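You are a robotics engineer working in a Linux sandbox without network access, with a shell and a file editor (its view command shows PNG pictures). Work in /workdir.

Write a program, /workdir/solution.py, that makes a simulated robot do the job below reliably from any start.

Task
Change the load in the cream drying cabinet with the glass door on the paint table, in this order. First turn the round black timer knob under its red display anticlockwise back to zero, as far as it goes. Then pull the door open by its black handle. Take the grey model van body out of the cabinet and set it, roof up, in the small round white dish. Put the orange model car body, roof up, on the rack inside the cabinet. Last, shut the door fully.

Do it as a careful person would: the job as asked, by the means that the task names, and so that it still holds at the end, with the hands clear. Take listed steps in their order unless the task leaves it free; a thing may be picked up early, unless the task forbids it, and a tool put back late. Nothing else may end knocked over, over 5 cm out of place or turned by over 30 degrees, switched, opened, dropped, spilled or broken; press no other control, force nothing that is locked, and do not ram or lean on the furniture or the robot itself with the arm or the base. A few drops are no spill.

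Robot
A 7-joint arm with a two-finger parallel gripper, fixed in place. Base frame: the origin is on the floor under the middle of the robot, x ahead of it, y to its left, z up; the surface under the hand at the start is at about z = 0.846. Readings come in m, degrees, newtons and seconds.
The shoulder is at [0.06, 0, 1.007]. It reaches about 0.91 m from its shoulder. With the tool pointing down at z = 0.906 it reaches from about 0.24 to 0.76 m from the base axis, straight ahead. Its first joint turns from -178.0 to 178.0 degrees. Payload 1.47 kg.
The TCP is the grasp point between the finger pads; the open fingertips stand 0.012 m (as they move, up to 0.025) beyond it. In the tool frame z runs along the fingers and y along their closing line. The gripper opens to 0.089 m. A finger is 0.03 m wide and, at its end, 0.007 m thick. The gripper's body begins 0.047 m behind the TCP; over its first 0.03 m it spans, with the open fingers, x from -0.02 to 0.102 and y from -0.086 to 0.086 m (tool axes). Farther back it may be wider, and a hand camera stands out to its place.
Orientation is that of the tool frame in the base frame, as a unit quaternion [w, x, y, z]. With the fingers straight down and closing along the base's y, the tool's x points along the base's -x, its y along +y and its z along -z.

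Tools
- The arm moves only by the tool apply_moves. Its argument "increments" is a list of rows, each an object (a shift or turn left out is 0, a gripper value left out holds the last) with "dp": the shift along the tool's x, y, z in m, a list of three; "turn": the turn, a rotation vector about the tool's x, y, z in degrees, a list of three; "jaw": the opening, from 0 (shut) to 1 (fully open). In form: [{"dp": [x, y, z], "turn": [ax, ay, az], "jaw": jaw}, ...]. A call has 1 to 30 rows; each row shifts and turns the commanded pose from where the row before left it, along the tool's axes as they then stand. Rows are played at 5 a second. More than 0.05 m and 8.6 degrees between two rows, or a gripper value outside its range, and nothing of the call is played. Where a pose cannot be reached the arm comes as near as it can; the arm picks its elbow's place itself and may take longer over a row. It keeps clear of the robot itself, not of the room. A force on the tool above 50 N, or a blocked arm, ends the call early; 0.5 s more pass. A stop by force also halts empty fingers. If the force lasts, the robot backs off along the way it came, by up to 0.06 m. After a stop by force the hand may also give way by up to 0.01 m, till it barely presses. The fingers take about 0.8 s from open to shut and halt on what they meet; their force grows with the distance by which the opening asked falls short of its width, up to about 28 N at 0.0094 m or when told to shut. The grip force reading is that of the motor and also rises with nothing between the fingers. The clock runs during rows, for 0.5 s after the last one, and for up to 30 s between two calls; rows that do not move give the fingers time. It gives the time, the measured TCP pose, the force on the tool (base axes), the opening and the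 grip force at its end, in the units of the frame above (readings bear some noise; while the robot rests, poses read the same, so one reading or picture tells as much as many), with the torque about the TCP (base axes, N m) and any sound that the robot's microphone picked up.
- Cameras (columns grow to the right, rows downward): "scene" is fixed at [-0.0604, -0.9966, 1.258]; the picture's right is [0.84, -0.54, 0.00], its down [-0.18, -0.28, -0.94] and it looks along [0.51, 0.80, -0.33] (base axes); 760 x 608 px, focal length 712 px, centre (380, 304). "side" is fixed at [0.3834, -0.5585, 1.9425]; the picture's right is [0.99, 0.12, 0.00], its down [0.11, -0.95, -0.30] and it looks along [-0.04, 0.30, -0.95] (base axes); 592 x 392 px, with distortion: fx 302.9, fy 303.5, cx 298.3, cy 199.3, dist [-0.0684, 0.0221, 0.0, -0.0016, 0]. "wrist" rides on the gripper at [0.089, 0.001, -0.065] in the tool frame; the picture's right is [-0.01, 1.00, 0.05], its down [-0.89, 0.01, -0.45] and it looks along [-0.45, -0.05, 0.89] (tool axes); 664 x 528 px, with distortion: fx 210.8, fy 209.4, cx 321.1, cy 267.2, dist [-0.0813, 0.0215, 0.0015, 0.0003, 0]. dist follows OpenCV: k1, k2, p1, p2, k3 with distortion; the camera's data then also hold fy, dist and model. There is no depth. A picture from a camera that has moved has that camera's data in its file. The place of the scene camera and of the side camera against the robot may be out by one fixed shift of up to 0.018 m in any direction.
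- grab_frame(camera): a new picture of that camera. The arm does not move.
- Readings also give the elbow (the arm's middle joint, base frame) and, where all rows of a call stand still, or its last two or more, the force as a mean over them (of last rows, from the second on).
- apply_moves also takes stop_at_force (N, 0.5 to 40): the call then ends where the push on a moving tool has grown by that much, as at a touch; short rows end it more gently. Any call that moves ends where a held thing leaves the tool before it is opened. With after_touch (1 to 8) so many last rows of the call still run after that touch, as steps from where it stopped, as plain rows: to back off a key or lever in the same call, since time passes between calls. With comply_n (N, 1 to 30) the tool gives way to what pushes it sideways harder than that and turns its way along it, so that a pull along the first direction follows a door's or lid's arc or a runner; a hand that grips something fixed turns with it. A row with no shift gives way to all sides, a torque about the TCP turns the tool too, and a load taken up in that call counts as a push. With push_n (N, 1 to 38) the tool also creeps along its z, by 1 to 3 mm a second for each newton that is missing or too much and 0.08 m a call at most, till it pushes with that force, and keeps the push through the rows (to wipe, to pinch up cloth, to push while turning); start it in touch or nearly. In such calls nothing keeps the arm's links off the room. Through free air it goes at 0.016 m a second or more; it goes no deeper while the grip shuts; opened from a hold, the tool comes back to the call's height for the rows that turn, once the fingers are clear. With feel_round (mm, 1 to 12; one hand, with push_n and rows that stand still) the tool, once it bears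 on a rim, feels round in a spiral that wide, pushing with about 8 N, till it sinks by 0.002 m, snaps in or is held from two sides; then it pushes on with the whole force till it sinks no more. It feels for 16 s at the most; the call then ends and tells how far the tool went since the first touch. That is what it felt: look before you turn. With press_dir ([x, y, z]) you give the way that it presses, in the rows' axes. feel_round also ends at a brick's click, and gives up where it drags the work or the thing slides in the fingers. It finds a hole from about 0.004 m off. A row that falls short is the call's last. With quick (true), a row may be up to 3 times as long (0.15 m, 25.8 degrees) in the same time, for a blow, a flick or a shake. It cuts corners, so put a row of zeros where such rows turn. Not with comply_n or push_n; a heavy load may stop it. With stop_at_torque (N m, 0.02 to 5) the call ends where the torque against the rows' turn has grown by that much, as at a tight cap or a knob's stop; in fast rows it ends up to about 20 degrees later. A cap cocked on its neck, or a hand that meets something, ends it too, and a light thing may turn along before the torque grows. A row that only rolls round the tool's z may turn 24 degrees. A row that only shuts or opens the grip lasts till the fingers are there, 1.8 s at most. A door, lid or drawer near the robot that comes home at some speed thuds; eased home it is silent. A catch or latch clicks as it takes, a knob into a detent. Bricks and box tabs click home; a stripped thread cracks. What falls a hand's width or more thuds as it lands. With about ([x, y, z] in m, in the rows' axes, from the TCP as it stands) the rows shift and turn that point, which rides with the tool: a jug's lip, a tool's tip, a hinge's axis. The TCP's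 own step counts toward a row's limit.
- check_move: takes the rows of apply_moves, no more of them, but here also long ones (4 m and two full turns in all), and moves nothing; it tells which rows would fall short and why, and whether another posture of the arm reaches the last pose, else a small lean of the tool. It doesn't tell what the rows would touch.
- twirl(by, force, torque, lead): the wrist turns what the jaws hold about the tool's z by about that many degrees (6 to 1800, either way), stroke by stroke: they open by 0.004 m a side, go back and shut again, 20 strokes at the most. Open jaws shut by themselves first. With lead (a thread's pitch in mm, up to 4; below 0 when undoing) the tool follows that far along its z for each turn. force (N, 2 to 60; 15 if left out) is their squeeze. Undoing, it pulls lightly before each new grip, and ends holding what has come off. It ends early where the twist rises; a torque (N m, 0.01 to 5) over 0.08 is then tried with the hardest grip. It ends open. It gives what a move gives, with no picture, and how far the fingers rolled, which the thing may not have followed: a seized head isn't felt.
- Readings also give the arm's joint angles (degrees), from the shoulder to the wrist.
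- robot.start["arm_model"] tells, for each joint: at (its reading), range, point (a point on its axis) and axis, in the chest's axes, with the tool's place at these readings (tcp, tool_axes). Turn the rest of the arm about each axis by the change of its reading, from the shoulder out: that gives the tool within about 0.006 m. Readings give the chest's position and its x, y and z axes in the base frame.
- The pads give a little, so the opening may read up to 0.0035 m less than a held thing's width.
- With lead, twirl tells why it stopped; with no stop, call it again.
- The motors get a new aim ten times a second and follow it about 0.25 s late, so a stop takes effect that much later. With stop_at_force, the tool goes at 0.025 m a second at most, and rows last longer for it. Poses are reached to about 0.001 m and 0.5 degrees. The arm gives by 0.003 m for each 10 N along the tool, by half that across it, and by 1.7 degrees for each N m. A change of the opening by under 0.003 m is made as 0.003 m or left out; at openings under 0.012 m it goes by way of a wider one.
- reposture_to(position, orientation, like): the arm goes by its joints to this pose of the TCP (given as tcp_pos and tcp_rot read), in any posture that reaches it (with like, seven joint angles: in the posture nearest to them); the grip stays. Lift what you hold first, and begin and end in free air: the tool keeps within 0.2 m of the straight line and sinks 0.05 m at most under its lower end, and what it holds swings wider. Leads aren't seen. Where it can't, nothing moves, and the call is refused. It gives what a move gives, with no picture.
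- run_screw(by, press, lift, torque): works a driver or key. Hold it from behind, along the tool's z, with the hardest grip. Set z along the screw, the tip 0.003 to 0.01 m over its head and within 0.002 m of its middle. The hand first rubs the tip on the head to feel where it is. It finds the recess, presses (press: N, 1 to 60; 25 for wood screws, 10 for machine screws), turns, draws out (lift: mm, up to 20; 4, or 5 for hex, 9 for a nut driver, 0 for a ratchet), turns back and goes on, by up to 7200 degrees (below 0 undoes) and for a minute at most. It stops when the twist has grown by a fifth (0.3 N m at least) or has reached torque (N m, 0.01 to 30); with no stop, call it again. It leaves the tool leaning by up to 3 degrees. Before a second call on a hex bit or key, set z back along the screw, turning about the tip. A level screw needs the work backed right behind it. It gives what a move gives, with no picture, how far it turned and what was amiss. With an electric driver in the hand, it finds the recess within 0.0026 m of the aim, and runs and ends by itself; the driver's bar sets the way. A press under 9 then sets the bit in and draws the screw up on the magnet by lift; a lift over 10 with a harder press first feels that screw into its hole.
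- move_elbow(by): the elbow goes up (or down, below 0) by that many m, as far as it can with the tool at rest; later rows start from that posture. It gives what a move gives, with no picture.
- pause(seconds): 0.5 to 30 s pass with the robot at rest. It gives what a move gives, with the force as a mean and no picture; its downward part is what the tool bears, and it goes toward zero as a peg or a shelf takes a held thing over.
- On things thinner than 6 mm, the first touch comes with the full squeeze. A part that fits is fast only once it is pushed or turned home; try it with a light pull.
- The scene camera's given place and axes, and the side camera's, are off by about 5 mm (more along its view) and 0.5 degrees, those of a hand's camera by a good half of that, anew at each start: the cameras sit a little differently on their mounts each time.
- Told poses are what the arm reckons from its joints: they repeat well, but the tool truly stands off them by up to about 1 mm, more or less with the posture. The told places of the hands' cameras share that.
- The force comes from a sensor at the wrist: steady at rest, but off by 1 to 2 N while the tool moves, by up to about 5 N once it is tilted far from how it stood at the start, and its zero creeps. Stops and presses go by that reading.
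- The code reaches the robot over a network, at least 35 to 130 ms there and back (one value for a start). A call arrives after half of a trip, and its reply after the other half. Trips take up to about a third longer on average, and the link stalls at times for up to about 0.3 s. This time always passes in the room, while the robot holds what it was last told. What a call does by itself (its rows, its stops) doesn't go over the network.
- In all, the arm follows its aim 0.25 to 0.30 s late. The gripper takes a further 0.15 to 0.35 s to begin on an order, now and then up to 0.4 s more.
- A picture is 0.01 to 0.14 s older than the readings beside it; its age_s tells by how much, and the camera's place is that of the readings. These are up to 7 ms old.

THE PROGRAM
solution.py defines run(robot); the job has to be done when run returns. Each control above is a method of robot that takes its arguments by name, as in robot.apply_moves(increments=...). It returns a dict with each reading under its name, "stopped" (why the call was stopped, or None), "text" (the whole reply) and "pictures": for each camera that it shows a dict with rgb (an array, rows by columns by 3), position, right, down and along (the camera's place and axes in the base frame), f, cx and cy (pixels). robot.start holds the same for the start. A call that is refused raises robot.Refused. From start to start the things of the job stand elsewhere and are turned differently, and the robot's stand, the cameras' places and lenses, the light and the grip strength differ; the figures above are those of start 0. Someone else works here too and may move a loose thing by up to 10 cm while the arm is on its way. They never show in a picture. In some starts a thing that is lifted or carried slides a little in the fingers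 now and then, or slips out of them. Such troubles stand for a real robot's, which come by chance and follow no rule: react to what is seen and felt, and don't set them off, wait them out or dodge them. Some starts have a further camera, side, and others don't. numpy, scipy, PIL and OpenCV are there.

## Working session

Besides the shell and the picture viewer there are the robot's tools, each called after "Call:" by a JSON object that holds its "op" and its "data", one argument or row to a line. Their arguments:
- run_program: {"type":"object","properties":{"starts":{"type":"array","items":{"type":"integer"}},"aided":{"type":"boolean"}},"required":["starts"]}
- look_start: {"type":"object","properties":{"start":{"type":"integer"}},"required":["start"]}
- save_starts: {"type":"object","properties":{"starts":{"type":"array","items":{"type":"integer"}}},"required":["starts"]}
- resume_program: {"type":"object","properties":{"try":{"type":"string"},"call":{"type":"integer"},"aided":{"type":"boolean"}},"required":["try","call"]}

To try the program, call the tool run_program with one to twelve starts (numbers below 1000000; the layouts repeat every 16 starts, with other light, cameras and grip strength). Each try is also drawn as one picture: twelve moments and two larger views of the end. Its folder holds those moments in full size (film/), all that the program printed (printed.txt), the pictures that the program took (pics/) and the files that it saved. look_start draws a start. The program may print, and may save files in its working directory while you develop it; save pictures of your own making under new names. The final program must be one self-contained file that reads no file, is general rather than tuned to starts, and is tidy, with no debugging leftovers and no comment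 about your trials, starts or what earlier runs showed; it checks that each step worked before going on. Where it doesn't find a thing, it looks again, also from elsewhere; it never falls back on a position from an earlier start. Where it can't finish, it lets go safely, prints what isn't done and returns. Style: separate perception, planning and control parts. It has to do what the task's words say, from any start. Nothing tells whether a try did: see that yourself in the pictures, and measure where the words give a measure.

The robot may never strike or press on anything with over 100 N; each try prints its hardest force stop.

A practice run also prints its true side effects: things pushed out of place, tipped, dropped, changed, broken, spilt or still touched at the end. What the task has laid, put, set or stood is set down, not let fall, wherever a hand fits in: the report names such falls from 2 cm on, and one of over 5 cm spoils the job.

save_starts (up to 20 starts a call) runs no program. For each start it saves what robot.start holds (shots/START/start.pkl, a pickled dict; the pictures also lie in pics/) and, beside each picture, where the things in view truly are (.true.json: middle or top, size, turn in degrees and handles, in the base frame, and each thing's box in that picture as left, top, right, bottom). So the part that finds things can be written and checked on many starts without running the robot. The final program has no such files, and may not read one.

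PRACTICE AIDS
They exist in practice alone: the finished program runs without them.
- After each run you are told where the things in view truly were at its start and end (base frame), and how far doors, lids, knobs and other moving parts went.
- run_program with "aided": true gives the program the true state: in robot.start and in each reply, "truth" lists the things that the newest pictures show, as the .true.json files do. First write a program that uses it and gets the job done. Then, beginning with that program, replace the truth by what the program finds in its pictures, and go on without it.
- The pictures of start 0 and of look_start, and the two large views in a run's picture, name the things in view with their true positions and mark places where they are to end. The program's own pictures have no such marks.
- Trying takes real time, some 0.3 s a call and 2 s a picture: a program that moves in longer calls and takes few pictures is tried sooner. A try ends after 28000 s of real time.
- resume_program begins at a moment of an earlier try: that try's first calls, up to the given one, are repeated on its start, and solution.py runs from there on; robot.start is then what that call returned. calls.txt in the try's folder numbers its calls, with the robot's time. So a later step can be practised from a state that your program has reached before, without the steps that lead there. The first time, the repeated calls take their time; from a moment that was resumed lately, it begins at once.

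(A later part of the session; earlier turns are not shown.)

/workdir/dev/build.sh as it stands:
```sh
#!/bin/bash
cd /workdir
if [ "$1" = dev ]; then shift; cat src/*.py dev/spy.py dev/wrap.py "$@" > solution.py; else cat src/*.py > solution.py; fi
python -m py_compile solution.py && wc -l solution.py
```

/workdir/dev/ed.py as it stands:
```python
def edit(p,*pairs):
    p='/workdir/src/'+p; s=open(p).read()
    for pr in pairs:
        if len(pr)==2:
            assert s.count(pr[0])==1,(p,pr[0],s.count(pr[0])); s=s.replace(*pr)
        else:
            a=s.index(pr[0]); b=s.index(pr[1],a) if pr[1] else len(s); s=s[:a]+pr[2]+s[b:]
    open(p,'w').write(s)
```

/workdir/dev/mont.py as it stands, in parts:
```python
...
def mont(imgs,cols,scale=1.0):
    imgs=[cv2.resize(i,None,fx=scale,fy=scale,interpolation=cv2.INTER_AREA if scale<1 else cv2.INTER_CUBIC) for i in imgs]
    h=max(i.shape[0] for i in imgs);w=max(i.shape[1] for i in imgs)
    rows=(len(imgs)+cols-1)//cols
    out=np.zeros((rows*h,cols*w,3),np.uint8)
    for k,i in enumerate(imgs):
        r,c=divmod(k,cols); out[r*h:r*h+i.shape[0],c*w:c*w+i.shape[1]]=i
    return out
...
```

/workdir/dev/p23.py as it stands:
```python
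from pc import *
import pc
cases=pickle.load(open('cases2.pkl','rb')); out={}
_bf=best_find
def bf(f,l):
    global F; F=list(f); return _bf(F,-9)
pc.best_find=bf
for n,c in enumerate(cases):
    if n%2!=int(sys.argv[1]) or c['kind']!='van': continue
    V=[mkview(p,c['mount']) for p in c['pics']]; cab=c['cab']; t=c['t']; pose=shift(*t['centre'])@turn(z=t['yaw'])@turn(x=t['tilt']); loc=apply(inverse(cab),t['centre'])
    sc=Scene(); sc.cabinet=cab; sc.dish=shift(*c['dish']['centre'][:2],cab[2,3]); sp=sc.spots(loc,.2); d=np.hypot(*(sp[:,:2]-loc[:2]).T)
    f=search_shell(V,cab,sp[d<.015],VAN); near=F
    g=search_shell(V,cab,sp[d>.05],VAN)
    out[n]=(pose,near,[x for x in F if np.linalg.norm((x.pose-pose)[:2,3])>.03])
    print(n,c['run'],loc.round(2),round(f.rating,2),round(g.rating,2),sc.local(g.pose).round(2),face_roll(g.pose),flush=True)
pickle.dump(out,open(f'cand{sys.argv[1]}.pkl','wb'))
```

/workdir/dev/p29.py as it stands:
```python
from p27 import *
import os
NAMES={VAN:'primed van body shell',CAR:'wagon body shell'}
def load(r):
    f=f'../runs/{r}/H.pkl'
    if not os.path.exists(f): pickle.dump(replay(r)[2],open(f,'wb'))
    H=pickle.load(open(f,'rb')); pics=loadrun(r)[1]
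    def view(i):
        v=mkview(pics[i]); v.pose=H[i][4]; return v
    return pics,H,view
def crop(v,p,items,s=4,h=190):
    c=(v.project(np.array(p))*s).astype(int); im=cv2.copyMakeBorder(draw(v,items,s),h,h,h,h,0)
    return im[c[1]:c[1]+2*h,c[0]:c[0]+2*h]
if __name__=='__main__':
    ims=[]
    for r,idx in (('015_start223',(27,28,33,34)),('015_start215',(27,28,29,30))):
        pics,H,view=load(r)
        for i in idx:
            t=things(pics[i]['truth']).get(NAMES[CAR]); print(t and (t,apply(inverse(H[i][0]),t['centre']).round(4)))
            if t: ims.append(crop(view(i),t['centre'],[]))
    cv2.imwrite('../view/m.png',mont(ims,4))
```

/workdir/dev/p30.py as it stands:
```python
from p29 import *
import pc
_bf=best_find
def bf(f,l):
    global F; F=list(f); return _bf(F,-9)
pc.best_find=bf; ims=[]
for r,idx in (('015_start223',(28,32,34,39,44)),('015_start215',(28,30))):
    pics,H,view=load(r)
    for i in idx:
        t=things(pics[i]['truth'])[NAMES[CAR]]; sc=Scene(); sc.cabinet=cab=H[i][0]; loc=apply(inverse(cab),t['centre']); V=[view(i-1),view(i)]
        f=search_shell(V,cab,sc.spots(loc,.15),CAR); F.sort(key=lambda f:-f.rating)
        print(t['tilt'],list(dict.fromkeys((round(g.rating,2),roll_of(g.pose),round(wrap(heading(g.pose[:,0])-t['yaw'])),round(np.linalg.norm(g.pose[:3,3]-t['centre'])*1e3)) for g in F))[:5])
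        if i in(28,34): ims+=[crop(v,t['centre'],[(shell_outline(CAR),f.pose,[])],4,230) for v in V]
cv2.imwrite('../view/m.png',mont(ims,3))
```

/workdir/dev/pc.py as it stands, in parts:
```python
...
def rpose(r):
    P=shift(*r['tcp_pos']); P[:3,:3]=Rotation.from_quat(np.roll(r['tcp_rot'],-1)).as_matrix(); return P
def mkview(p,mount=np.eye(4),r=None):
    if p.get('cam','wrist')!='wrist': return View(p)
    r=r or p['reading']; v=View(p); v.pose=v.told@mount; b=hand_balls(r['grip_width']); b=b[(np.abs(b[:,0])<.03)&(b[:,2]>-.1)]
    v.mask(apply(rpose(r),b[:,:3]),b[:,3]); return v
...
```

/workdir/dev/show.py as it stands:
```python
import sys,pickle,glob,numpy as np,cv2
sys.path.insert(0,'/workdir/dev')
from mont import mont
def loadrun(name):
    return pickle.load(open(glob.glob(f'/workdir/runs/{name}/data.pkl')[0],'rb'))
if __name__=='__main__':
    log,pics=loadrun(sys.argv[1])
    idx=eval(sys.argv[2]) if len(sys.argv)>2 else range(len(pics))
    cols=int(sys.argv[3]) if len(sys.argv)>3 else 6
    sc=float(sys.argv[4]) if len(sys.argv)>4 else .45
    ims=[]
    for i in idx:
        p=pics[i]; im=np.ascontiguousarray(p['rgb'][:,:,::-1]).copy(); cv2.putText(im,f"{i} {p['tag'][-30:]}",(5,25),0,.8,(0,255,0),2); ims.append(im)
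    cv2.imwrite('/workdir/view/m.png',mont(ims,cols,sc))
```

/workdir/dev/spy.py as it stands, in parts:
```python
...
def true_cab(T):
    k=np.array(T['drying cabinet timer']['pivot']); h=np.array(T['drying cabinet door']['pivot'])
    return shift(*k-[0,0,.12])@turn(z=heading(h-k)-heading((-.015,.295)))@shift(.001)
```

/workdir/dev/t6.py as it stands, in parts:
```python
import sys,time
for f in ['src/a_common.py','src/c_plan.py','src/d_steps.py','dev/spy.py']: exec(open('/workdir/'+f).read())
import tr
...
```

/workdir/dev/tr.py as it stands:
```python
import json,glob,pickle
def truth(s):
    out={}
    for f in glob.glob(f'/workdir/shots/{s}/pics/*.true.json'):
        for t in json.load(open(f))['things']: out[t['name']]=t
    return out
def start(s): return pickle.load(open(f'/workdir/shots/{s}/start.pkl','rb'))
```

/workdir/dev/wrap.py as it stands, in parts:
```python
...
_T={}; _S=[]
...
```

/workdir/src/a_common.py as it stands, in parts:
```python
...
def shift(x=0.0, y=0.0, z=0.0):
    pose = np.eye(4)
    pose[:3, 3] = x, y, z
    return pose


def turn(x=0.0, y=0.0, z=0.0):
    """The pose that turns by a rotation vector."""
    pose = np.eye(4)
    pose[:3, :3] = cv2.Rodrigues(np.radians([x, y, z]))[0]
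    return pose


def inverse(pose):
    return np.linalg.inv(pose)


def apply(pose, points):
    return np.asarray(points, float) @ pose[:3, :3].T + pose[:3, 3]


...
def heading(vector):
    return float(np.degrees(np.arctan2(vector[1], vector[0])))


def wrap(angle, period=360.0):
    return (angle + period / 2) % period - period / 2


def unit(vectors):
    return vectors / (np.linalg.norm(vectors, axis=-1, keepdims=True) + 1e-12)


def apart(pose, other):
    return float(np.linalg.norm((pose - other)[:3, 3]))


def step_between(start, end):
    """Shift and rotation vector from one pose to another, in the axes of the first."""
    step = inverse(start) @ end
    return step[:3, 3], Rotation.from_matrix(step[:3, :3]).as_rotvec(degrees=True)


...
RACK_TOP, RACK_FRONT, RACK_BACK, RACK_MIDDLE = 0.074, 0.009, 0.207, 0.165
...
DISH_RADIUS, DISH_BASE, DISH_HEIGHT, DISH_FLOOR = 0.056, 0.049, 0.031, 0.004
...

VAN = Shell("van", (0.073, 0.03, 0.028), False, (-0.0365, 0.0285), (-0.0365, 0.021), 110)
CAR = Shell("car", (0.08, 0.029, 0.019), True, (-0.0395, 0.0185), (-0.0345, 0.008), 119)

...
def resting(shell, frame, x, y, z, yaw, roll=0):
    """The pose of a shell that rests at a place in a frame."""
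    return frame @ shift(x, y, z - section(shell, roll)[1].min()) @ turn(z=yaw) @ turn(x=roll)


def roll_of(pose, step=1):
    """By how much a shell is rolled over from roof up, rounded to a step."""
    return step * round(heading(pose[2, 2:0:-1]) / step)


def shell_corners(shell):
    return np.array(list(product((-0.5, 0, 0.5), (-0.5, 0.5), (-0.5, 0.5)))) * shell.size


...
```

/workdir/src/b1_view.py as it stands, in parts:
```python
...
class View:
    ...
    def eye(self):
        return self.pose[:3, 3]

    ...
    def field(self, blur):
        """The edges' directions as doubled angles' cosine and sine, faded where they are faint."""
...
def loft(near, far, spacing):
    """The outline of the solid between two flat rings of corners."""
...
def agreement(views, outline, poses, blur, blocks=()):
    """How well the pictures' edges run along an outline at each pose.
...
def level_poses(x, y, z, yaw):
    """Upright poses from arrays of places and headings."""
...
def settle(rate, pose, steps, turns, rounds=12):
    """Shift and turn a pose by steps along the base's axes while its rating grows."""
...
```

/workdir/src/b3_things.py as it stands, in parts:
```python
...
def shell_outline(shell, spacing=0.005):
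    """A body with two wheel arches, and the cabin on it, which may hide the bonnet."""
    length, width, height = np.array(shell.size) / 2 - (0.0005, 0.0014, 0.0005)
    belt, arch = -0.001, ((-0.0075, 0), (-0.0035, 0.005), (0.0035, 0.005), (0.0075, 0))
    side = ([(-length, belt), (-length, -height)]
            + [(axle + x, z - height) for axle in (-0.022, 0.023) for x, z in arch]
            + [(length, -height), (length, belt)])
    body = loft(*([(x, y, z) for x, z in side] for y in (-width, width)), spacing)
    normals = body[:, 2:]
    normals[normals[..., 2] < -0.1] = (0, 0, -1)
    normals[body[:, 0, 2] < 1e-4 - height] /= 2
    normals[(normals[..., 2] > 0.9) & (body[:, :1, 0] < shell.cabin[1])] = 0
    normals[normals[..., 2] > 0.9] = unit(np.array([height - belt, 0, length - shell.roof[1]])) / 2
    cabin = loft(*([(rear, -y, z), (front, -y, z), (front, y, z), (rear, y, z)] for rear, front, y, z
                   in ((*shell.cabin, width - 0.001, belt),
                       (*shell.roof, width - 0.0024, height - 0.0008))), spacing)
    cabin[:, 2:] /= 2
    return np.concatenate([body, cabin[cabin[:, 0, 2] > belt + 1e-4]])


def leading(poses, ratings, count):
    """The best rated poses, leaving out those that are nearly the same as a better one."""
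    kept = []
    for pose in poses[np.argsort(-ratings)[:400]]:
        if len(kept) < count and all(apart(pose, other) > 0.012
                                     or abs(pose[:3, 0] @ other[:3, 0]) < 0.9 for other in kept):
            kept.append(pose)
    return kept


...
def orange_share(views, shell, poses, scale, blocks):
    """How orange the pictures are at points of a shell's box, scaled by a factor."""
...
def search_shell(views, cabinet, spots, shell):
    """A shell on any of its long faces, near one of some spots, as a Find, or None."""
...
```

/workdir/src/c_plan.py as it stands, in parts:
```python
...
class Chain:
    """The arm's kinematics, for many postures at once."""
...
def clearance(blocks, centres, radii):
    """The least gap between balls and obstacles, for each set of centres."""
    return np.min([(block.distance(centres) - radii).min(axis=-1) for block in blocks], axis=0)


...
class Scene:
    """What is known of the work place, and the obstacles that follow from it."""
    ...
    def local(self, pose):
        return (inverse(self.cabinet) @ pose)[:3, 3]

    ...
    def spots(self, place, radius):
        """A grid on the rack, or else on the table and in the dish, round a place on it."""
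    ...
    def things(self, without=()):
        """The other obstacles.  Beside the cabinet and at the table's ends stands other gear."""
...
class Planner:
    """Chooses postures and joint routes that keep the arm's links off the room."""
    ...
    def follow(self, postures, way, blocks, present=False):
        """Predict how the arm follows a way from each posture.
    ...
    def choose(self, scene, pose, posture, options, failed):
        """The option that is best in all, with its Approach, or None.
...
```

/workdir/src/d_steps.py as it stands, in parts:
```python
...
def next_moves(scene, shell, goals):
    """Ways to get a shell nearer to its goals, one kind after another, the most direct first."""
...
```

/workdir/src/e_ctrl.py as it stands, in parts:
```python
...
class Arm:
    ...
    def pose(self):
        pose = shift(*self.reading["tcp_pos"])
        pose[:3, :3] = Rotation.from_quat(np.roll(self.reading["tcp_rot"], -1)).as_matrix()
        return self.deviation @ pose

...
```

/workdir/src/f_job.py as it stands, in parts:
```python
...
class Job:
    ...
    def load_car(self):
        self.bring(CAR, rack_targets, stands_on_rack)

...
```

View /workdir/view/m.png

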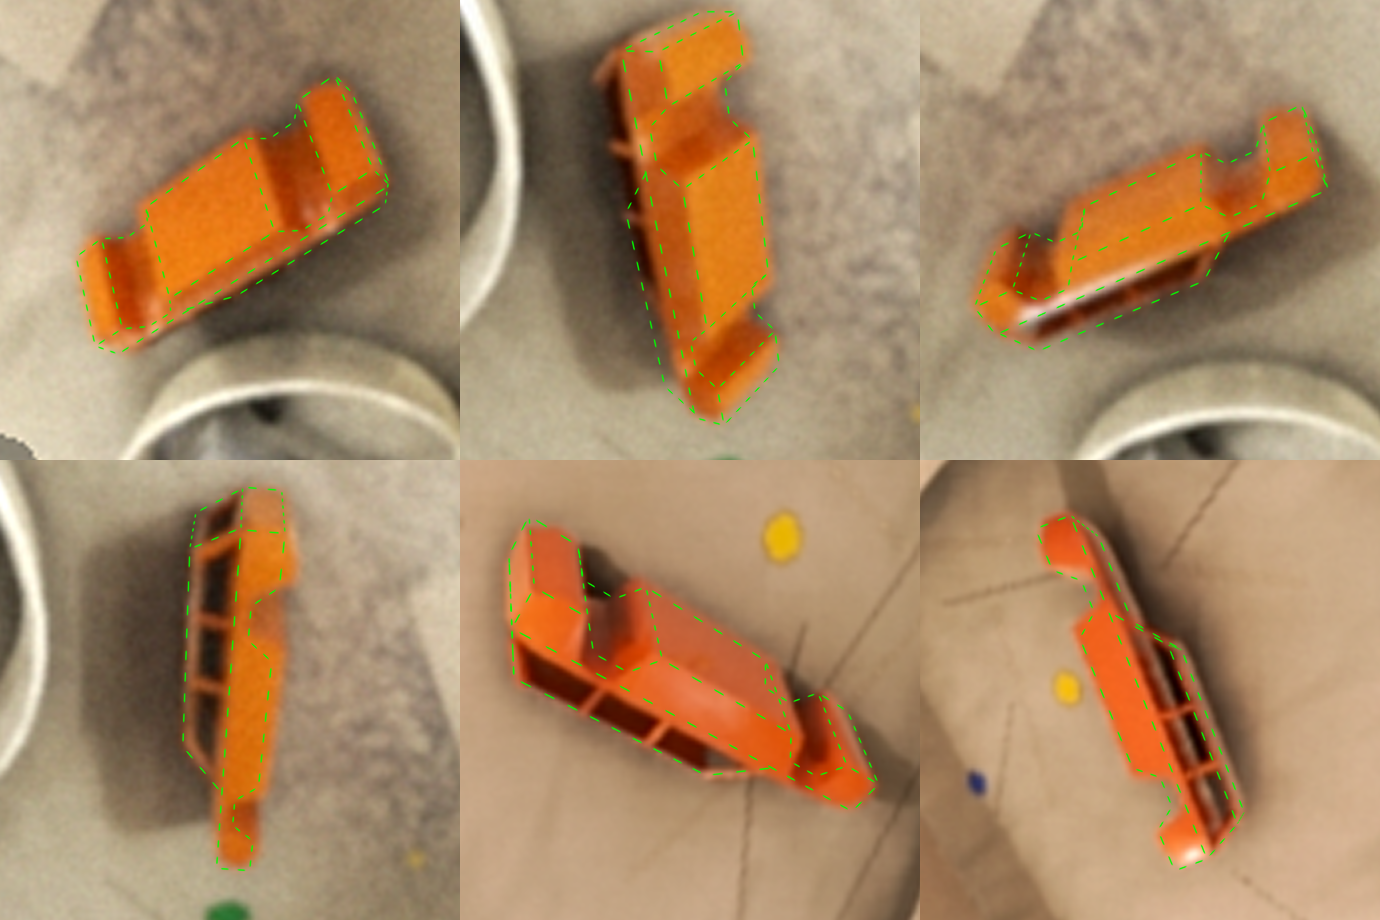

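```bash
cd /workdir/dev && export OMP_NUM_THREADS=1 && cat > p31.py <<'E'
from p29 import *
kind=sys.argv[1]; SH=CAR if kind=='car' else VAN
P=dict(dl=.0005,low=.0014,up=.0014,dz=.0005,belt=-.001,a0=.0075,a1=.0035,ah=.005,x0=-.022,x1=.023,tap=.001,tapn=.001,nose=.001,tail=0,knee=.008,
  c0=SH.cabin[0],c1=SH.cabin[1],r0=SH.roof[0],r1=SH.roof[1],cw=.0024,rw=.0038,rh=.0013,cb=-.001)
def outline(p,shell=SH,spacing=.005):
    g=type('o',(),p); length,width,height=np.array(shell.size)/2-(g.dl,0,0); bot=g.dz-height
    arch=((-g.a0,0),(-g.a1,g.ah),(g.a1,g.ah),(g.a0,0))
    side=([(g.knee-length,g.up,g.belt),(-length,g.up+g.tap,g.belt-g.tail),(-length,g.low+g.tap,bot)]+[(a+x,g.low,z+bot) for a in(g.x0,g.x1) for x,z in arch]
      +[(length,g.low+g.tapn,bot),(length,g.up+g.tapn,g.belt-g.nose),(length-g.knee,g.up,g.belt)])
    body=loft(*([(x,s*(width-y),z) for x,y,z in side] for s in(-1,1)),spacing)
    normals = body[:, 2:]
    normals[normals[..., 2] < -0.1] = (0, 0, -1)
    normals[body[:, 0, 2] < 1e-4 +bot] /= 2
    normals[(normals[..., 2] > 0.8) & (body[:, :1, 0] < shell.cabin[1])] = 0
    normals[normals[..., 2] > 0.8] = unit(np.array([height - g.belt, 0, length - shell.roof[1]])) / 2
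    cabin = loft(*([(rear, -y, z), (front, -y, z), (front, y, z), (rear, y, z)] for rear, front, y, z
                   in ((g.c0,g.c1, width - g.cw, g.cb),(g.r0,g.r1, width - g.rw, height - g.rh))), spacing)
    cabin[:, 2:] /= 2
    return np.concatenate([body, cabin[cabin[:, 0, 2] > g.cb + 1e-4]])
D=[]
def add(V,cab,t,dish=None):
    sc=Scene(); sc.cabinet=cab; loc=apply(inverse(cab),t['centre']); sc.dish=dish; sp=sc.spots(loc,.2); sp=sp[np.hypot(*(sp[:,:2]-loc[:2]).T)<.01]
    f=search_shell(V,cab,sp,SH); pose=f.pose
    if abs(wrap(heading(pose[:,0])-t['yaw']))>90: pose=shift(*pose[:3,3])@turn(z=heading(pose[:,0])+180)@turn(x=-roll_of(pose))
    for v in V: v.fields={0:v.field(0)}; v.rgb=None; v.__dict__.pop('colours',None)
    D.append([V,pose,'tip' if t['tilt'] else 'rack' if loc[0]>0 else 'tab'])
cs=[c for c in pickle.load(open('cases2.pkl','rb')) if c['kind']==kind]
for c in [c for c in cs if c['t']['tilt']]+cs[::2]: add([mkview(p,c['mount']) for p in c['pics']],c['cab'],c['t'],shift(*c['dish']['centre'][:2],c['cab'][2,3]))
del cs
for r,idx in (('015_start223',(28,32,34,39,44)),('015_start215',(28,30))) if kind=='car' else ():
    pics,H,view=load(r)
    for i in idx: add([view(i-1),view(i)],H[i][0],things(pics[i]['truth'])[NAMES[CAR]])
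G=np.array([d[2] for d in D]); grid=level_poses(*np.mgrid[-1:2,-1:2].reshape(2,-1)*.0003,0,0)
def score(p,upd=False):
    o=outline(p); r=[]
    for d in D:
        if upd: d[1]=settle(partial(agreement,d[0],o,blur=0),d[1],(.0003,.0003,0),(0,0,.5)).pose
        r.append(agreement(d[0],o,grid@d[1],0).max())
    r=np.array(r)
    if upd: print({g:(r[G==g].min().round(2).item(),r[G==g].mean().round(2).item()) for g in set(G.tolist())})
    return np.mean([np.log(r[G==g]).mean() for g in set(G)])
for step in (.001,.001,.0007,.0005,.0005,.0003):
    best=score(P,True)
    for k in P:
        for s in (1,-1):
            n=0
            while True:
                q={**P,k:P[k]+s*step}; v=score(q)
                if not v>best+.001: break
                P,best=q,v; n+=1
            if n: break
score(P,True); print({k:round(v*1e3,1) for k,v in P.items()})
E
(python p31.py car > o0.txt 2>&1 & python p31.py van > o1.txt 2>&1; wait); cat o0.txt o1.txt
```

```text
{'tip': (0.61, 0.66), 'tab': (0.8, 0.92), 'rack': (0.72, 0.83)}
{'tip': (0.74, 0.81), 'tab': (0.86, 0.96), 'rack': (0.78, 0.88)}
{'tip': (0.73, 0.82), 'tab': (0.86, 0.96), 'rack': (0.78, 0.88)}
{'tip': (0.76, 0.82), 'tab': (0.86, 0.96), 'rack': (0.78, 0.88)}
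{'tip': (0.76, 0.86), 'tab': (0.87, 0.95), 'rack': (0.79, 0.88)}
{'tip': (0.76, 0.86), 'tab': (0.87, 0.95), 'rack': (0.81, 0.89)}
{'tip': (0.76, 0.86), 'tab': (0.87, 0.95), 'rack': (0.81, 0.89)}
{'dl': 0.5, 'low': 1.4, 'up': 1.4, 'dz': 0.5, 'belt': 0.0, 'a0': 7.0, 'a1': 3.0, 'ah': 6.0, 'x0': -24.0, 'x1': 24.3, 'tap': 1.0, 'tapn': 1.0, 'nose': 2.0, 'tail': 0.5, 'knee': 4.0, 'c0': -39.5, 'c1': 19.5, 'r0': -34.5, 'r1': 8.0, 'cw': 1.9, 'rw': 4.3, 'rh': 1.8, 'cb': 1.0}
{'tab': (0.76, 1.01), 'rack': (0.8, 0.94)}
{'tab': (0.78, 1.03), 'rack': (0.82, 0.96)}
{'tab': (0.78, 1.04), 'rack': (0.82, 0.96)}
{'tab': (0.8, 1.06), 'rack': (0.85, 1.0)}
{'tab': (0.81, 1.11), 'rack': (0.86, 1.01)}
{'tab': (0.81, 1.11), 'rack': (0.86, 1.01)}
{'tab': (0.79, 1.1), 'rack': (0.89, 1.02)}
{'dl': 0.0, 'low': 0.7, 'up': 1.4, 'dz': 1.5, 'belt': -1.0, 'a0': 7.5, 'a1': 5.5, 'ah': 5.0, 'x0': -22.0, 'x1': 22.3, 'tap': 1.0, 'tapn': 0.7, 'nose': 0.3, 'tail': -0.8, 'knee': 10.0, 'c0': -37.5, 'c1': 28.5, 'r0': -36.5, 'r1': 20.5, 'cw': 2.4, 'rw': 3.8, 'rh': 1.3, 'cb': 0.7}
```

```bash
cd /workdir/dev && export OMP_NUM_THREADS=1 && python - <<'E'
from ed import edit
edit('b3_things.py',('''    length, width, height = np.array(shell.size) / 2 - (0.0005''','def leading','''    length, width, height = np.array(shell.size) / 2 - (0.0004, 0.0013, 0.0008)
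    belt, sills, axle, tapered = -0.0004, 0.0009, 0.306 * length, width - 0.001
    arch = ((-0.0072, 0), (-0.0038, 0.0057), (0.0038, 0.0057), (0.0072, 0))
    side = [(0.006 - length, width, belt), (-length, tapered, belt), (-length, tapered, -height),
            *((middle + x, width, z - height) for middle in (-axle, axle) for x, z in arch),
            (length, tapered, -height), (length, tapered, belt - 0.0015), (length - 0.006, width, belt)]
    body = loft(side, np.multiply(side, (1, -1, 1)), spacing)
    normals = body[:, 2:]
    normals[normals[..., 2] < -0.1] = (0, 0, -1)
    normals[body[:, 0, 2] < 1e-4 - height] /= 2
    normals[(normals[..., 2] > 0.8) & (body[:, :1, 0] < shell.cabin[1])] = 0
    normals[normals[..., 2] > 0.8] = unit(np.array([height - belt, 0, length - shell.roof[1]])) / 2
    cabin = loft(*([(rear, -y, z), (front, -y, z), (front, y, z), (rear, y, z)] for rear, front, y, z
                   in ((*shell.cabin, width - 0.0008, sills),
                       (*shell.roof, width - 0.0027, height - 0.0007))), spacing)
    cabin[:, 2:] /= 2
    return np.concatenate([body, cabin[cabin[:, 0, 2] > sills + 1e-4]])


'''))
edit('a_common.py',('(-0.0395, 0.0185)','(-0.0395, 0.0195)'),('(-0.0365, 0.0285)','(-0.037, 0.0285)'))
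E
sed -i 's/face_roll/roll_of/' p23.py
cat > p32.py <<'E'
from pc import *
import pc
cases=pickle.load(open('cases2.pkl','rb')); R={}
_bf=best_find
def bf(f,l):
    global F; F=list(f); return _bf(F,-9)
pc.best_find=bf
for n,c in enumerate(cases):
    if c['kind']!=sys.argv[1]: continue
    SH=VAN if c['kind']=='van' else CAR
    V=[mkview(p,c['mount']) for p in c['pics']]; cab=c['cab']; t=c['t']; pose=shift(*t['centre'])@turn(z=t['yaw'])@turn(x=t['tilt']); loc=apply(inverse(cab),t['centre'])
    sc=Scene(); sc.cabinet=cab; sc.dish=shift(*c['dish']['centre'][:2],cab[2,3]); sp=sc.spots(loc,.2); d=np.hypot(*(sp[:,:2]-loc[:2]).T); t0=time.time()
    f=search_shell(V,cab,sc.spots(loc,.15),SH); t0=time.time()-t0
    wf=max([g.rating for g in F if abs(g.pose[2,2]-pose[2,2])>.01],default=0); wp=max([g.rating for g in F if np.linalg.norm((g.pose-pose)[:2,3])>.008],default=0)
    g=search_shell(V,cab,sp[d>.05],SH) if SH is VAN else None
    e=np.linalg.norm((f.pose-pose)[:2,3])*1e3; a=np.linalg.norm(step_between(f.pose,pose)[1])
    R.setdefault(c['kind']+('_rack' if loc[0]>0 else ''),[]).append((f.rating,f.rating-wf,f.rating-wp,g.rating if g else 0,e,a,t0))
for k,v in R.items(): v=np.array(v); print(k,len(v),'(rating, face margin, place margin, false, mm, deg, s)\n min',v.min(0).round(2),'\n med',np.median(v,0).round(2),'\n max',v.max(0).round(2))
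E
(python p32.py van > o0.txt 2>&1 & (python p32.py car; python p30.py) > o1.txt 2>&1; wait); cat o0.txt o1.txt
```

```text
van_rack 23 (rating, face margin, place margin, false, mm, deg, s)
 min [0.74 0.28 0.25 0.25 0.28 0.02 1.26] 
 med [0.9  0.42 0.33 0.46 0.74 0.35 1.38] 
 max [1.01 0.54 0.51 0.56 2.03 1.53 1.53]
van 27 (rating, face margin, place margin, false, mm, deg, s)
 min [0.67 0.11 0.08 0.28 0.21 0.05 1.42] 
 med [0.93 0.42 0.18 0.43 0.71 0.55 1.9 ] 
 max [1.01 0.53 0.29 0.68 2.29 1.75 2.12]
car 26 (rating, face margin, place margin, false, mm, deg, s)
 min [0.65 0.07 0.12 0.   0.22 0.03 0.41] 
 med [0.9  0.47 0.78 0.   0.57 0.35 0.48] 
 max [1.02 0.63 1.02 0.   1.88 1.25 0.55]
car_rack 36 (rating, face margin, place margin, false, mm, deg, s)
 min [0.54 0.29 0.2  0.   0.15 0.03 0.38] 
 med [0.73 0.47 0.32 0.   1.33 0.53 0.47] 
 max [0.93 0.62 0.42 0.   2.73 1.58 0.53]
119 [(0.42, 119, 2, 1), (0.41, 0, -180, 5), (0.39, -119, -178, 1), (0.39, 0, -180, 6), (0.38, 0, 0, 5)]
119 [(0.44, 119, 1, 1), (0.43, 119, 1, 1), (0.42, 0, -179, 4), (0.41, 0, -179, 5), (0.4, -119, -178, 1)]
90 [(0.51, 90, 1, 2), (0.38, -90, -179, 2), (0.27, 90, -178, 5), (0.25, 90, 179, 8), (0.23, -90, 6, 4)]
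90 [(0.48, 90, 0, 1), (0.37, -90, -179, 2), (0.36, -119, 1, 4), (0.32, 119, -179, 4), (0.3, -90, 6, 6)]
90 [(0.46, 90, 1, 1), (0.34, -119, 0, 4), (0.34, -90, -178, 1), (0.33, -90, -178, 1), (0.3, 119, -180, 4)]
119 [(0.44, 119, 0, 1), (0.36, -119, -179, 2), (0.21, 90, 0, 7), (0.2, -119, -178, 12), (0.19, 119, 2, 12)]
119 [(0.48, 119, 0, 1), (0.35, -119, -178, 2), (0.35, -119, -179, 2), (0.34, -119, -179, 1), (0.24, 0, -177, 5)]
```

```bash
cd /workdir/dev && export OMP_NUM_THREADS=1 && python - <<'E'
import sys; sys.argv=['','car']
s=open('p31.py').read(); exec(s[:s.index('D=[]')])
Q={'dl': 0.5, 'low': 1.4, 'up': 1.4, 'dz': 0.5, 'belt': 0.0, 'a0': 7.0, 'a1': 3.0, 'ah': 6.0, 'x0': -24.0, 'x1': 24.3, 'tap': 1.0, 'tapn': 1.0, 'nose': 2.0, 'tail': 0.5, 'knee': 4.0, 'c0': -39.5, 'c1': 19.5, 'r0': -34.5, 'r1': 8.0, 'cw': 1.9, 'rw': 4.3, 'rh': 1.8, 'cb': 1.0}
o1=outline({k:v/1e3 for k,v in Q.items()}); o2=shell_outline(CAR); ims=[]
for r,idx in (('015_start223',(28,34)),('015_start215',(28,))):
    pics,H,view=load(r)
    for i in idx:
        t=things(pics[i]['truth'])[NAMES[CAR]]; V=[view(i-1),view(i)]; cab=H[i][0]; pose=resting(CAR,np.eye(4),*t['centre'][:2],cab[2,3],t['yaw'],t['tilt'])
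        for o in (o1,o2):
            f=settle(partial(agreement,V,o,blur=0),pose,(.0003,.0003,0),(0,0,.5)); print(round(f.rating,2),orange_share(V,CAR,f.pose[None],.75,()).round(2),end=' | ')
            if r.endswith('223') and i==28: ims+=[crop(v,t['centre'],[(o,f.pose,[])],4,230) for v in V]
        print()
cv2.imwrite('../view/m.png',mont(ims,4))
E
```

```text
0.82 [0.94] | 0.45 [0.93] | 
0.76 [0.85] | 0.58 [0.86] | 
0.86 [0.82] | 0.54 [0.8] | 
```

View /workdir/view/m.png

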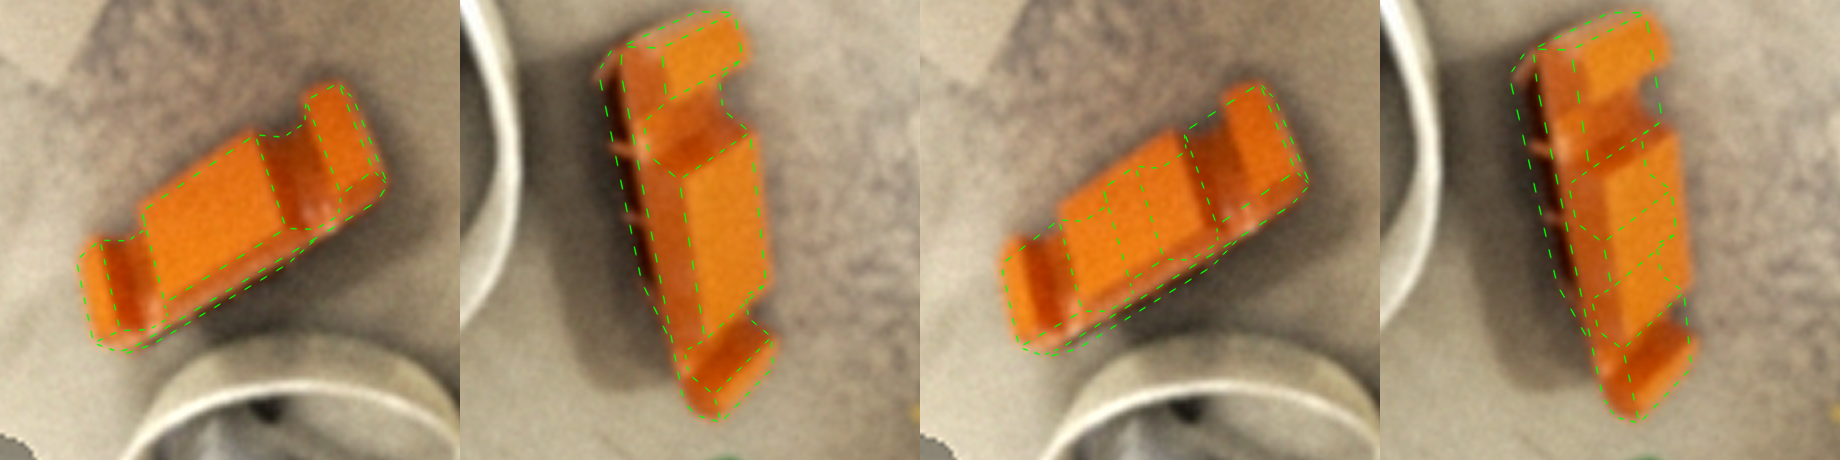

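```bash
cd /workdir/dev && export OMP_NUM_THREADS=1 && python - <<'E'
from ed import edit
edit('b3_things.py',('0.306 * length','0.615 * length'))
E
(python p32.py van > o0.txt 2>&1 & (python p32.py car; python p30.py) > o1.txt 2>&1; wait); cat o0.txt o1.txt | grep -v med
```

```text
van_rack 23 (rating, face margin, place margin, false, mm, deg, s)
 min [0.77 0.32 0.26 0.25 0.28 0.02 1.24] 
 max [1.06 0.56 0.57 0.55 1.92 1.47 1.5 ]
van 27 (rating, face margin, place margin, false, mm, deg, s)
 min [0.69 0.15 0.07 0.28 0.06 0.06 1.34] 
 max [1.07 0.55 0.35 0.68 2.64 1.48 2.19]
car 26 (rating, face margin, place margin, false, mm, deg, s)
 min [0.76 0.23 0.38 0.   0.15 0.02 0.43] 
 max [1.05 0.67 1.   0.   1.79 1.25 0.55]
car_rack 36 (rating, face margin, place margin, false, mm, deg, s)
 min [0.58 0.37 0.28 0.   0.15 0.03 0.4 ] 
 max [0.99 0.65 0.46 0.   3.22 1.49 0.57]
119 [(0.74, 119, 1, 0), (0.73, 119, 1, 1), (0.73, -119, -179, 1), (0.42, 0, 179, 5), (0.41, 0, -179, 4)]
119 [(0.74, 119, 1, 0), (0.74, 119, 1, 1), (0.73, -119, -179, 1), (0.42, 0, -179, 4), (0.4, 0, 0, 4)]
90 [(0.66, 90, 0, 1), (0.51, -90, 180, 1), (0.31, -90, -173, 3), (0.29, -90, 9, 5), (0.25, 90, -178, 5)]
90 [(0.7, 90, 1, 1), (0.69, 90, 0, 1), (0.59, -90, -179, 1), (0.58, -90, -177, 1), (0.39, 119, 0, 6)]
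90 [(0.72, 90, 1, 1), (0.59, -90, -178, 1), (0.59, -90, -179, 1), (0.39, 119, 0, 6), (0.32, -119, 180, 6)]
119 [(0.69, 119, 0, 1), (0.68, 119, 0, 1), (0.68, 119, 1, 1), (0.6, -119, -179, 1), (0.59, -119, -178, 1)]
119 [(0.75, 119, 0, 1), (0.58, -119, -178, 1), (0.58, -119, -179, 1), (0.46, 90, 1, 8), (0.24, 0, -176, 5)]
```

```bash
cd /workdir && for r in 015_start222 015_start215 015_start223; do python - $r <<'E'
import sys
L=[l for l in open(f'runs/{sys.argv[1]}/calls.log')]; T=[float(l.split()[2]) for l in L]
for i in range(1,len(L)):
    if T[i]-T[i-1]>29: print(*[l[:l.index(' F ')] for l in L[i-2:i+5]],sep='\n'); print()
E
done
```

```text
(no output)
```

```bash
cd /workdir && for r in 015_start222 015_start215 015_start223; do python - $r <<'E'
import sys
L=[l for l in open(f'runs/{sys.argv[1]}/calls.log')]; T=[float(l.split()[2]) for l in L]
print(sorted([(round(T[i]-T[i-1]),L[i].split()[0]) for i in range(1,len(L))])[-4:])
E
grep -B3 -A2 " 1[01].s" runs/$r/out.log | cut -c1-80; done
```

```text
[(7, '#162'), (7, '#65'), (7, '#73'), (10, '#155')]
pick p26 True
  #137 stopped in row 11: the force on the tool changed by as much as was ask  
set_down p26 True
   reach True 17 107s
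   rating 0.75 2
locate_shell p28 car [0.09  0.155 0.084] yaw 0 roll 0 up 1.00 ERR [2.2 0.  0.8] 
[(7, '#46'), (7, '#78'), (8, '#106'), (8, '#112')]
   rating None 2
   rating None 2
   rating None 2
   reach True 96 112s
   rating None 2
   rating None 2
[(6, '#53'), (6, '#95'), (7, '#134'), (7, '#72')]
still_there p29 True  [-1.5  2.1 -4.3] -179 tilt 119
still_there p30 False  [-1.5  2.1 -4.3] -179 tilt 119
pick p30 False
   reach True 96 111s
   rating 0.44 2
locate_shell p32 car [-0.199  0.034  0.009] yaw 69 roll 0 up 1.00 ERR [-2.1 -0.2
```

```bash
cd /workdir && cat > dev/res.py <<'E'

def restore(robot,run,call):
    import os
    d='/workdir/runs/'+run; st=pickle.load(open(d+'/start.pkl','rb')); now=robot.start; robot.start=st
    job=Job(robot); job.arm.reading=robot.pause(seconds=.5); sc=job.scene
    pics=pickle.load(open(d+'/data.pkl','rb'))[1]; i=max(k for k,p in enumerate(pics) if p['n']<=call)
    for p in pics[:i+1]: _T.update(things(p['truth'] or []))
    if 'state' in pics[i]:
        s,job.scout.mount,job.arm.zero_errors=pickle.loads(pics[i]['state']); sc.__dict__.update(s); sc.shells={k:s['shells'][k.name] for k in NAMES if k.name in s['shells']}
    else:
        sc.cabinet,job.scout.mount,job.arm.zero_errors=pickle.load(open(d+'/H.pkl','rb'))[i][:3]; sc.door=_T['drying cabinet door']['now']
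        sc.dish=shift(*_T['decal dish']['centre'][:2],sc.cabinet[2,3]); sc.shells={k:shift(*_T[n]['centre'])@turn(z=_T[n]['yaw']) for k,n in NAMES.items()}
    job.arm.aim=job.arm.pose
    return job
E
cat > dev/r1.py <<'E'
def _run(robot):
    job=restore(robot,'015_start223',184); job.load_car()
E
sed -n 180,186p runs/015_start223/calls.txt; grep -n "#12[1-6] " runs/015_start215/calls.log | cut -c1-70; dev/build.sh dev dev/res.py dev/r1.py
```

```text
180 344.9 s apply_moves
181 347.6 s apply_moves
182 348.8 s pause
183 349.1 s grab_frame
184 351.8 s apply_moves
185 354.7 s reposture_to
186 357.7 s reposture_to
94:  #121 apply 239.7 [0.5782, -0.032, 0.9603] q [-78, -25, 78, 138, 8
95:  #122 pause 240.8 [0.5783, -0.0324, 0.9604] q [-78, -25, 78, 138, 
96:  #123 apply 242.7 [0.5783, -0.0324, 0.9604] q [-78, -25, 78, 138, 
97:  #124 apply 244.3 [0.578, -0.0324, 1.0104] q [-72, -33, 67, 137, 7
98:  #125 apply 246.0 [0.5781, -0.0324, 1.0103] q [-72, -33, 67, 137, 
99:  #126 apply 248.6 [0.5776, -0.0325, 1.1933] q [-75, -40, 50, 116, 
2017 solution.py
```

Call:
{"op": "resume_program", "data": {
  "try": "015_start223",
  "call": 184,
  "aided": true
}}

```text
start 223: the program ran to its end; ended at 504 s after 76 calls; force stops 0; side effects: none; picture: runs/016_start223/film.png
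truly, at the start (base frame, m): drying cabinet timer middle [0.545, 0.372, 0.974], turned to 60.0 degrees (shut 0.0, open 100.0); drying cabinet door middle [0.397, 0.463, 0.979], turned to 16.2 degrees (shut 0.0, open 110.0); primed van body shell middle [0.482, 0.501, 0.942], turned 46.0 degrees; decal dish middle [0.482, 0.265, 0.869], turned 72.0 degrees; wagon body shell middle [0.344, 0.142, 0.863], turned 176.0 degrees; drying cabinet start button middle [0.562, 0.365, 0.904], slid to -0.0 (shut 0.0, open 0.002); drying cabinet middle [0.538, 0.544, 0.971], turned -44.0 degrees
truly, at the end (base frame, m): drying cabinet timer middle [0.545, 0.372, 0.974], turned to 0.4 degrees (shut 0.0, open 100.0); drying cabinet door middle [0.24, 0.477, 0.979], turned to 91.9 degrees (shut 0.0, open 110.0); primed van body shell middle [0.482, 0.263, 0.872], turned 46.0 degrees; decal dish middle [0.482, 0.265, 0.869], turned 72.0 degrees; wagon body shell middle [0.502, 0.551, 0.937], turned -134.0 degrees; drying cabinet rack top [0.495, 0.558, 0.928], turned -44.0 degrees; drying cabinet middle [0.538, 0.544, 0.971], turned -44.0 degrees; drying cabinet start button middle [0.562, 0.365, 0.904], slid to -0.0 (shut 0.0, open 0.002); drying cabinet cord middle [0.731, 0.563, 0.973]; drying cabinet plug middle [0.746, 0.574, 1.154], turned -44.0 degrees; paint jar middle [0.632, 0.641, 1.301], turned -53.0 degrees; paint jar middle [0.671, 0.607, 1.301], turned -56.0 degrees; paint jar middle [0.556, 0.711, 1.301], turned -63.0 degrees; tank relief valve middle [0.221, 0.741, 0.926], slid to -0.0 (shut 0.0, open 0.008); paint jar middle [0.604, 0.686, 1.301], turned -8.0 degrees; paint jar cap middle [0.632, 0.641, 1.324], turned -53.0 degrees
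truly, parts that move: drying cabinet timer turns from 0 (shut) to 100 (open) degrees: 60 at the start, 0 to 60 on the way, 0.4 at the end; drying cabinet door turns from 0 (shut) to 110 (open) degrees: 16.2 at the start, 16.2 to 92 on the way, 91.9 at the end; drying cabinet start button slides from 0 (shut) to 2 (open) mm: -0 at the start, -0 to -0 on the way, -0 at the end; tank relief valve slides from 0 (shut) to 8 (open) mm: -0 at the start, -0 to -0 on the way, -0 at the end; ultrasonic start button slides from 0 (shut) to 2 (open) mm: -0 at the start, -0 to -0 on the way, -0 at the end; airbrush trigger slides from 0 (shut) to 4 (open) mm: -0 at the start, -0 to -0 on the way, -0 at the end; compressor switch turns from -12 (shut) to 12 (open) degrees: -12 at the start, -12 to -12 on the way, -12 at the end
cpu 13 pics 15
```

```bash
cd /workdir && d=$(ls -dt runs/* | head -1); echo $d; cut -c1-130 $d/out.log
```

```text
runs/016_start223
   rating 0.67 2
locate_shell p1 car [-0.202  0.033  0.014] yaw 61 roll 90 up 0.00 ERR [ 1.1 -1.4  0.5] 0 tilt 90
PICK #11 car pitch 75 w 0.08 cost 0.25 to [-0.15   0.13   0.016]
still_there p2 True  [ 1.1 -1.4  0.5] 0 tilt 90
still_there p3 True  [ 1.1 -1.4  0.5] 0 tilt 90
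pick p3 True
dish_moved p4 False
  #23 stopped in row 14: the force on the tool changed by as much as was ask  
set_down p4 True
   rating 0.85 2
locate_shell p6 car [-0.15   0.127  0.009] yaw -177 roll 0 up 1.00 ERR [-0.9  0.   0.5] 0 tilt 0
   reach False 0 0s
PICK #38 car pitch 47 w 0.029 cost 0.34 to [0.027 0.155 0.084]
still_there p7 True  [-0.9  0.   0.5] 0 tilt 0
still_there p8 True  [-0.9  0.   0.5] 0 tilt 0
pick p8 True
  #47 stopped in row 11: the force on the tool changed by as much as was ask  
set_down p8 True
   rating 0.67 2
locate_shell p10 car [0.028 0.156 0.084] yaw -178 roll 0 up 1.00 ERR [ 0.2 -0.1  0.5] 1 tilt 0
PICK #57 car pitch 22 w 0.029 cost 0.00 to [0.09  0.155 0.084]
still_there p11 True  [ 0.2 -0.1  0.5] 1 tilt 0
still_there p12 True  [ 0.2 -0.1  0.5] 1 tilt 0
pick p12 True
  #67 stopped in row 10: the force on the tool changed by as much as was ask  
set_down p12 True
   rating 0.87 2
locate_shell p14 car [0.091 0.155 0.084] yaw 180 roll 0 up 1.00 ERR [ 0.8 -0.1  0.5] 0 tilt 0
```

```bash
cd /workdir/dev && export OMP_NUM_THREADS=1 && cat > fz.py <<'E'
from pc import *
import pc
ST={}
def layout(s):
    if s not in ST:
        st=tr.start(s); st.pop('pictures'); ST[s]=st,tr.truth(s)
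    st,T=ST[s]; sc=Scene(); sc.cabinet=true_cab(T); sc.door=92; sc.dish=shift(*T['decal dish']['centre'][:2],sc.cabinet[2,3]); c=T['wagon body shell']
    sc.shells[CAR]=resting(CAR,np.eye(4),*c['centre'][:2],sc.cabinet[2,3],c['yaw']); return st,sc
def make(kind,seed):
    rng=np.random.default_rng(seed); st,sc=layout(seed%16); shell=VAN if kind[0]=='v' else CAR
    if shell is CAR: sc.shells[VAN]=resting(VAN,sc.dish,0,0,DISH_FLOOR,rng.uniform(0,360))
    home=sc.local(sc.shells[CAR])[:2]
    while True:
        a=rng.uniform(0,7); d=rng.uniform(.04,.1)*np.r_[np.cos(a),np.sin(a)]; roll=0; yaw=rng.uniform(0,360); z=0
        if kind[1]=='r':
            x,y=((.04,.135) if shell is VAN else (.027,.155))+d; z=RACK_TOP; yaw=rng.uniform(-20,20)+180*rng.integers(2)
            if x<.022: continue
        elif kind[1]=='m':
            x,y=home+d
            if x<-.32: continue
        elif kind[1]=='D': x,y=sc.local(sc.dish)[:2]+d/9; z=DISH_FLOOR; roll=rng.choice([90,-90,shell.lean,180])
        else: x,y=rng.uniform(-.3,-.015)*rng.uniform(.4,1),rng.uniform(-.25,.27); roll=rng.choice([0,0,0,90,-90,shell.lean,-shell.lean,180])
        p=resting(shell,sc.cabinet,x,y,z,yaw,roll)
        if kind[1]!='D' and apart(p,sc.dish)<.06: continue
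        if clearance(sc.things([shell]),apply(p,shell_corners(shell)),0)>0.002: break
    sc.shells[shell]=p; return st,sc,shell
def desc(sc,shell): p=sc.shells[shell]; return '(%.3f %.3f %d %d)'%(*sc.local(p)[:2],wrap(heading(p[:,0])-heading(sc.cabinet[:,0])),roll_of(p))
def sim(st,sc,shell):
    pl=Planner(Chain(st)); pose=rpose(st); q=np.radians(st['joint angles']); o=desc(sc,shell)
    goals,done=(dish_targets,stands_in_dish) if shell is VAN else (rack_targets,stands_on_rack)
    for n in range(8):
        if done(sc,shell): return n,o
        for k,opts in enumerate(next_moves(sc,shell,goals(sc,shell))):
            c=pl.choose(sc,pose,q,opts,[])
            if c: break
            o+=f' [{len(opts)}]'
        else: return -1,o+' STUCK'
        op,ap=c; q=pl.follow((q if ap.posture is None else ap.posture)[None],([pose] if ap.posture is None else [])+ap.way+op.way,op.blocks,True)[1][0]; pose=op.way[-1]
        if isinstance(op.details,Transfer):
            p=op.details.target; o+=' E' if op.details.grip.width>.05 else ' F'
            if 0<abs(roll_of(p))<45: p=resting(shell,np.eye(4),*p[:2,3],sc.cabinet[2,3],heading(p[:,0]))
        else: p=shift(*op.details[1])@sc.shells[shell]; o+=' DRAG'
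        sc.shells[shell]=p; o+=desc(sc,shell)
    return -1,o+' LOOP'
if __name__=='__main__':
    for kind in sys.argv[1].split(','):
        N=[]; t=time.time()
        for seed in eval(sys.argv[2]):
            st,sc,shell=make(kind,seed); n,o=sim(st,sc,shell); N.append(n)
            if n<0 or n>4 or len(sys.argv)>3: print(kind,seed,'dish',sc.local(sc.dish)[:2].round(2),o[:230],flush=True)
        print(kind,dict(zip(*[x.tolist() for x in np.unique(N,return_counts=True)])),'%.0fs'%(time.time()-t),flush=True)
E
(timeout 560 python fz.py vr,cr,vD "range(32)" > o0.txt 2>&1 & timeout 560 python fz.py cm,cd,vd "range(32)" > o1.txt 2>&1; wait); cat o0.txt o1.txt
```

```text
vr {1: 3, 2: 21, 3: 8} 232s
cr {0: 22, 1: 10} 26s
vD 7 dish [-0.16 -0.2 ] (-0.163 -0.194 1 90) [0] [0] [0] DRAG(-0.170 -0.134 1 90) [0] [0] [0] DRAG(-0.170 -0.074 1 90) [0] [0] [0] DRAG(-0.170 -0.014 1 90) [0] [0] [0] DRAG(-0.170 0.046 1 90) [0] [0] [0] DRAG(-0.170 0.100 1 90) [0] [0] [0] [0] STUCK
vD 23 dish [-0.16 -0.2 ] (-0.156 -0.212 46 110) [0] [0] [0] DRAG(-0.170 -0.152 46 110) [0] [0] [0] DRAG(-0.170 -0.092 46 110) [0] [0] [0] DRAG(-0.170 -0.032 46 110) [0] [0] [0] DRAG(-0.170 0.028 46 110) [0] [0] [0] DRAG(-0.170 0.088 46 110) [0] [0] [0] [0
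vD {-1: 2, 3: 20, 4: 10} 272s
cm {2: 31, 3: 1} 227s
cd 0 dish [-0.1  -0.27] (-0.065 0.065 5 180) [0] F(-0.150 0.130 0 180) E(-0.150 0.130 0 119) E(-0.150 0.050 0 0) [0] F(0.027 0.155 0 0) F(0.090 0.155 0 0)
cd 2 dish [-0.25 -0.23] (-0.108 -0.152 33 180) E(-0.150 0.130 0 -119) [0] F(-0.150 0.130 0 -90) E(-0.150 0.130 0 0) [0] F(0.027 0.155 0 0) F(0.090 0.155 0 0)
cd 21 dish [-0.16 -0.27] (-0.119 -0.030 32 180) E(-0.150 0.130 0 -119) [0] F(-0.150 0.130 0 -90) E(-0.150 0.130 0 0) [0] F(0.033 0.155 0 0) F(0.090 0.155 0 0)
cd 25 dish [-0.14 -0.24] (-0.024 0.159 -83 -119) [0] [0] [0] DRAG(-0.084 0.100 -83 -119) [0] F(-0.150 0.130 0 -90) E(-0.150 0.130 0 0) [0] F(0.027 0.155 0 0) F(0.090 0.155 0 0)
cd {2: 10, 3: 9, 4: 9, 5: 4} 288s
```

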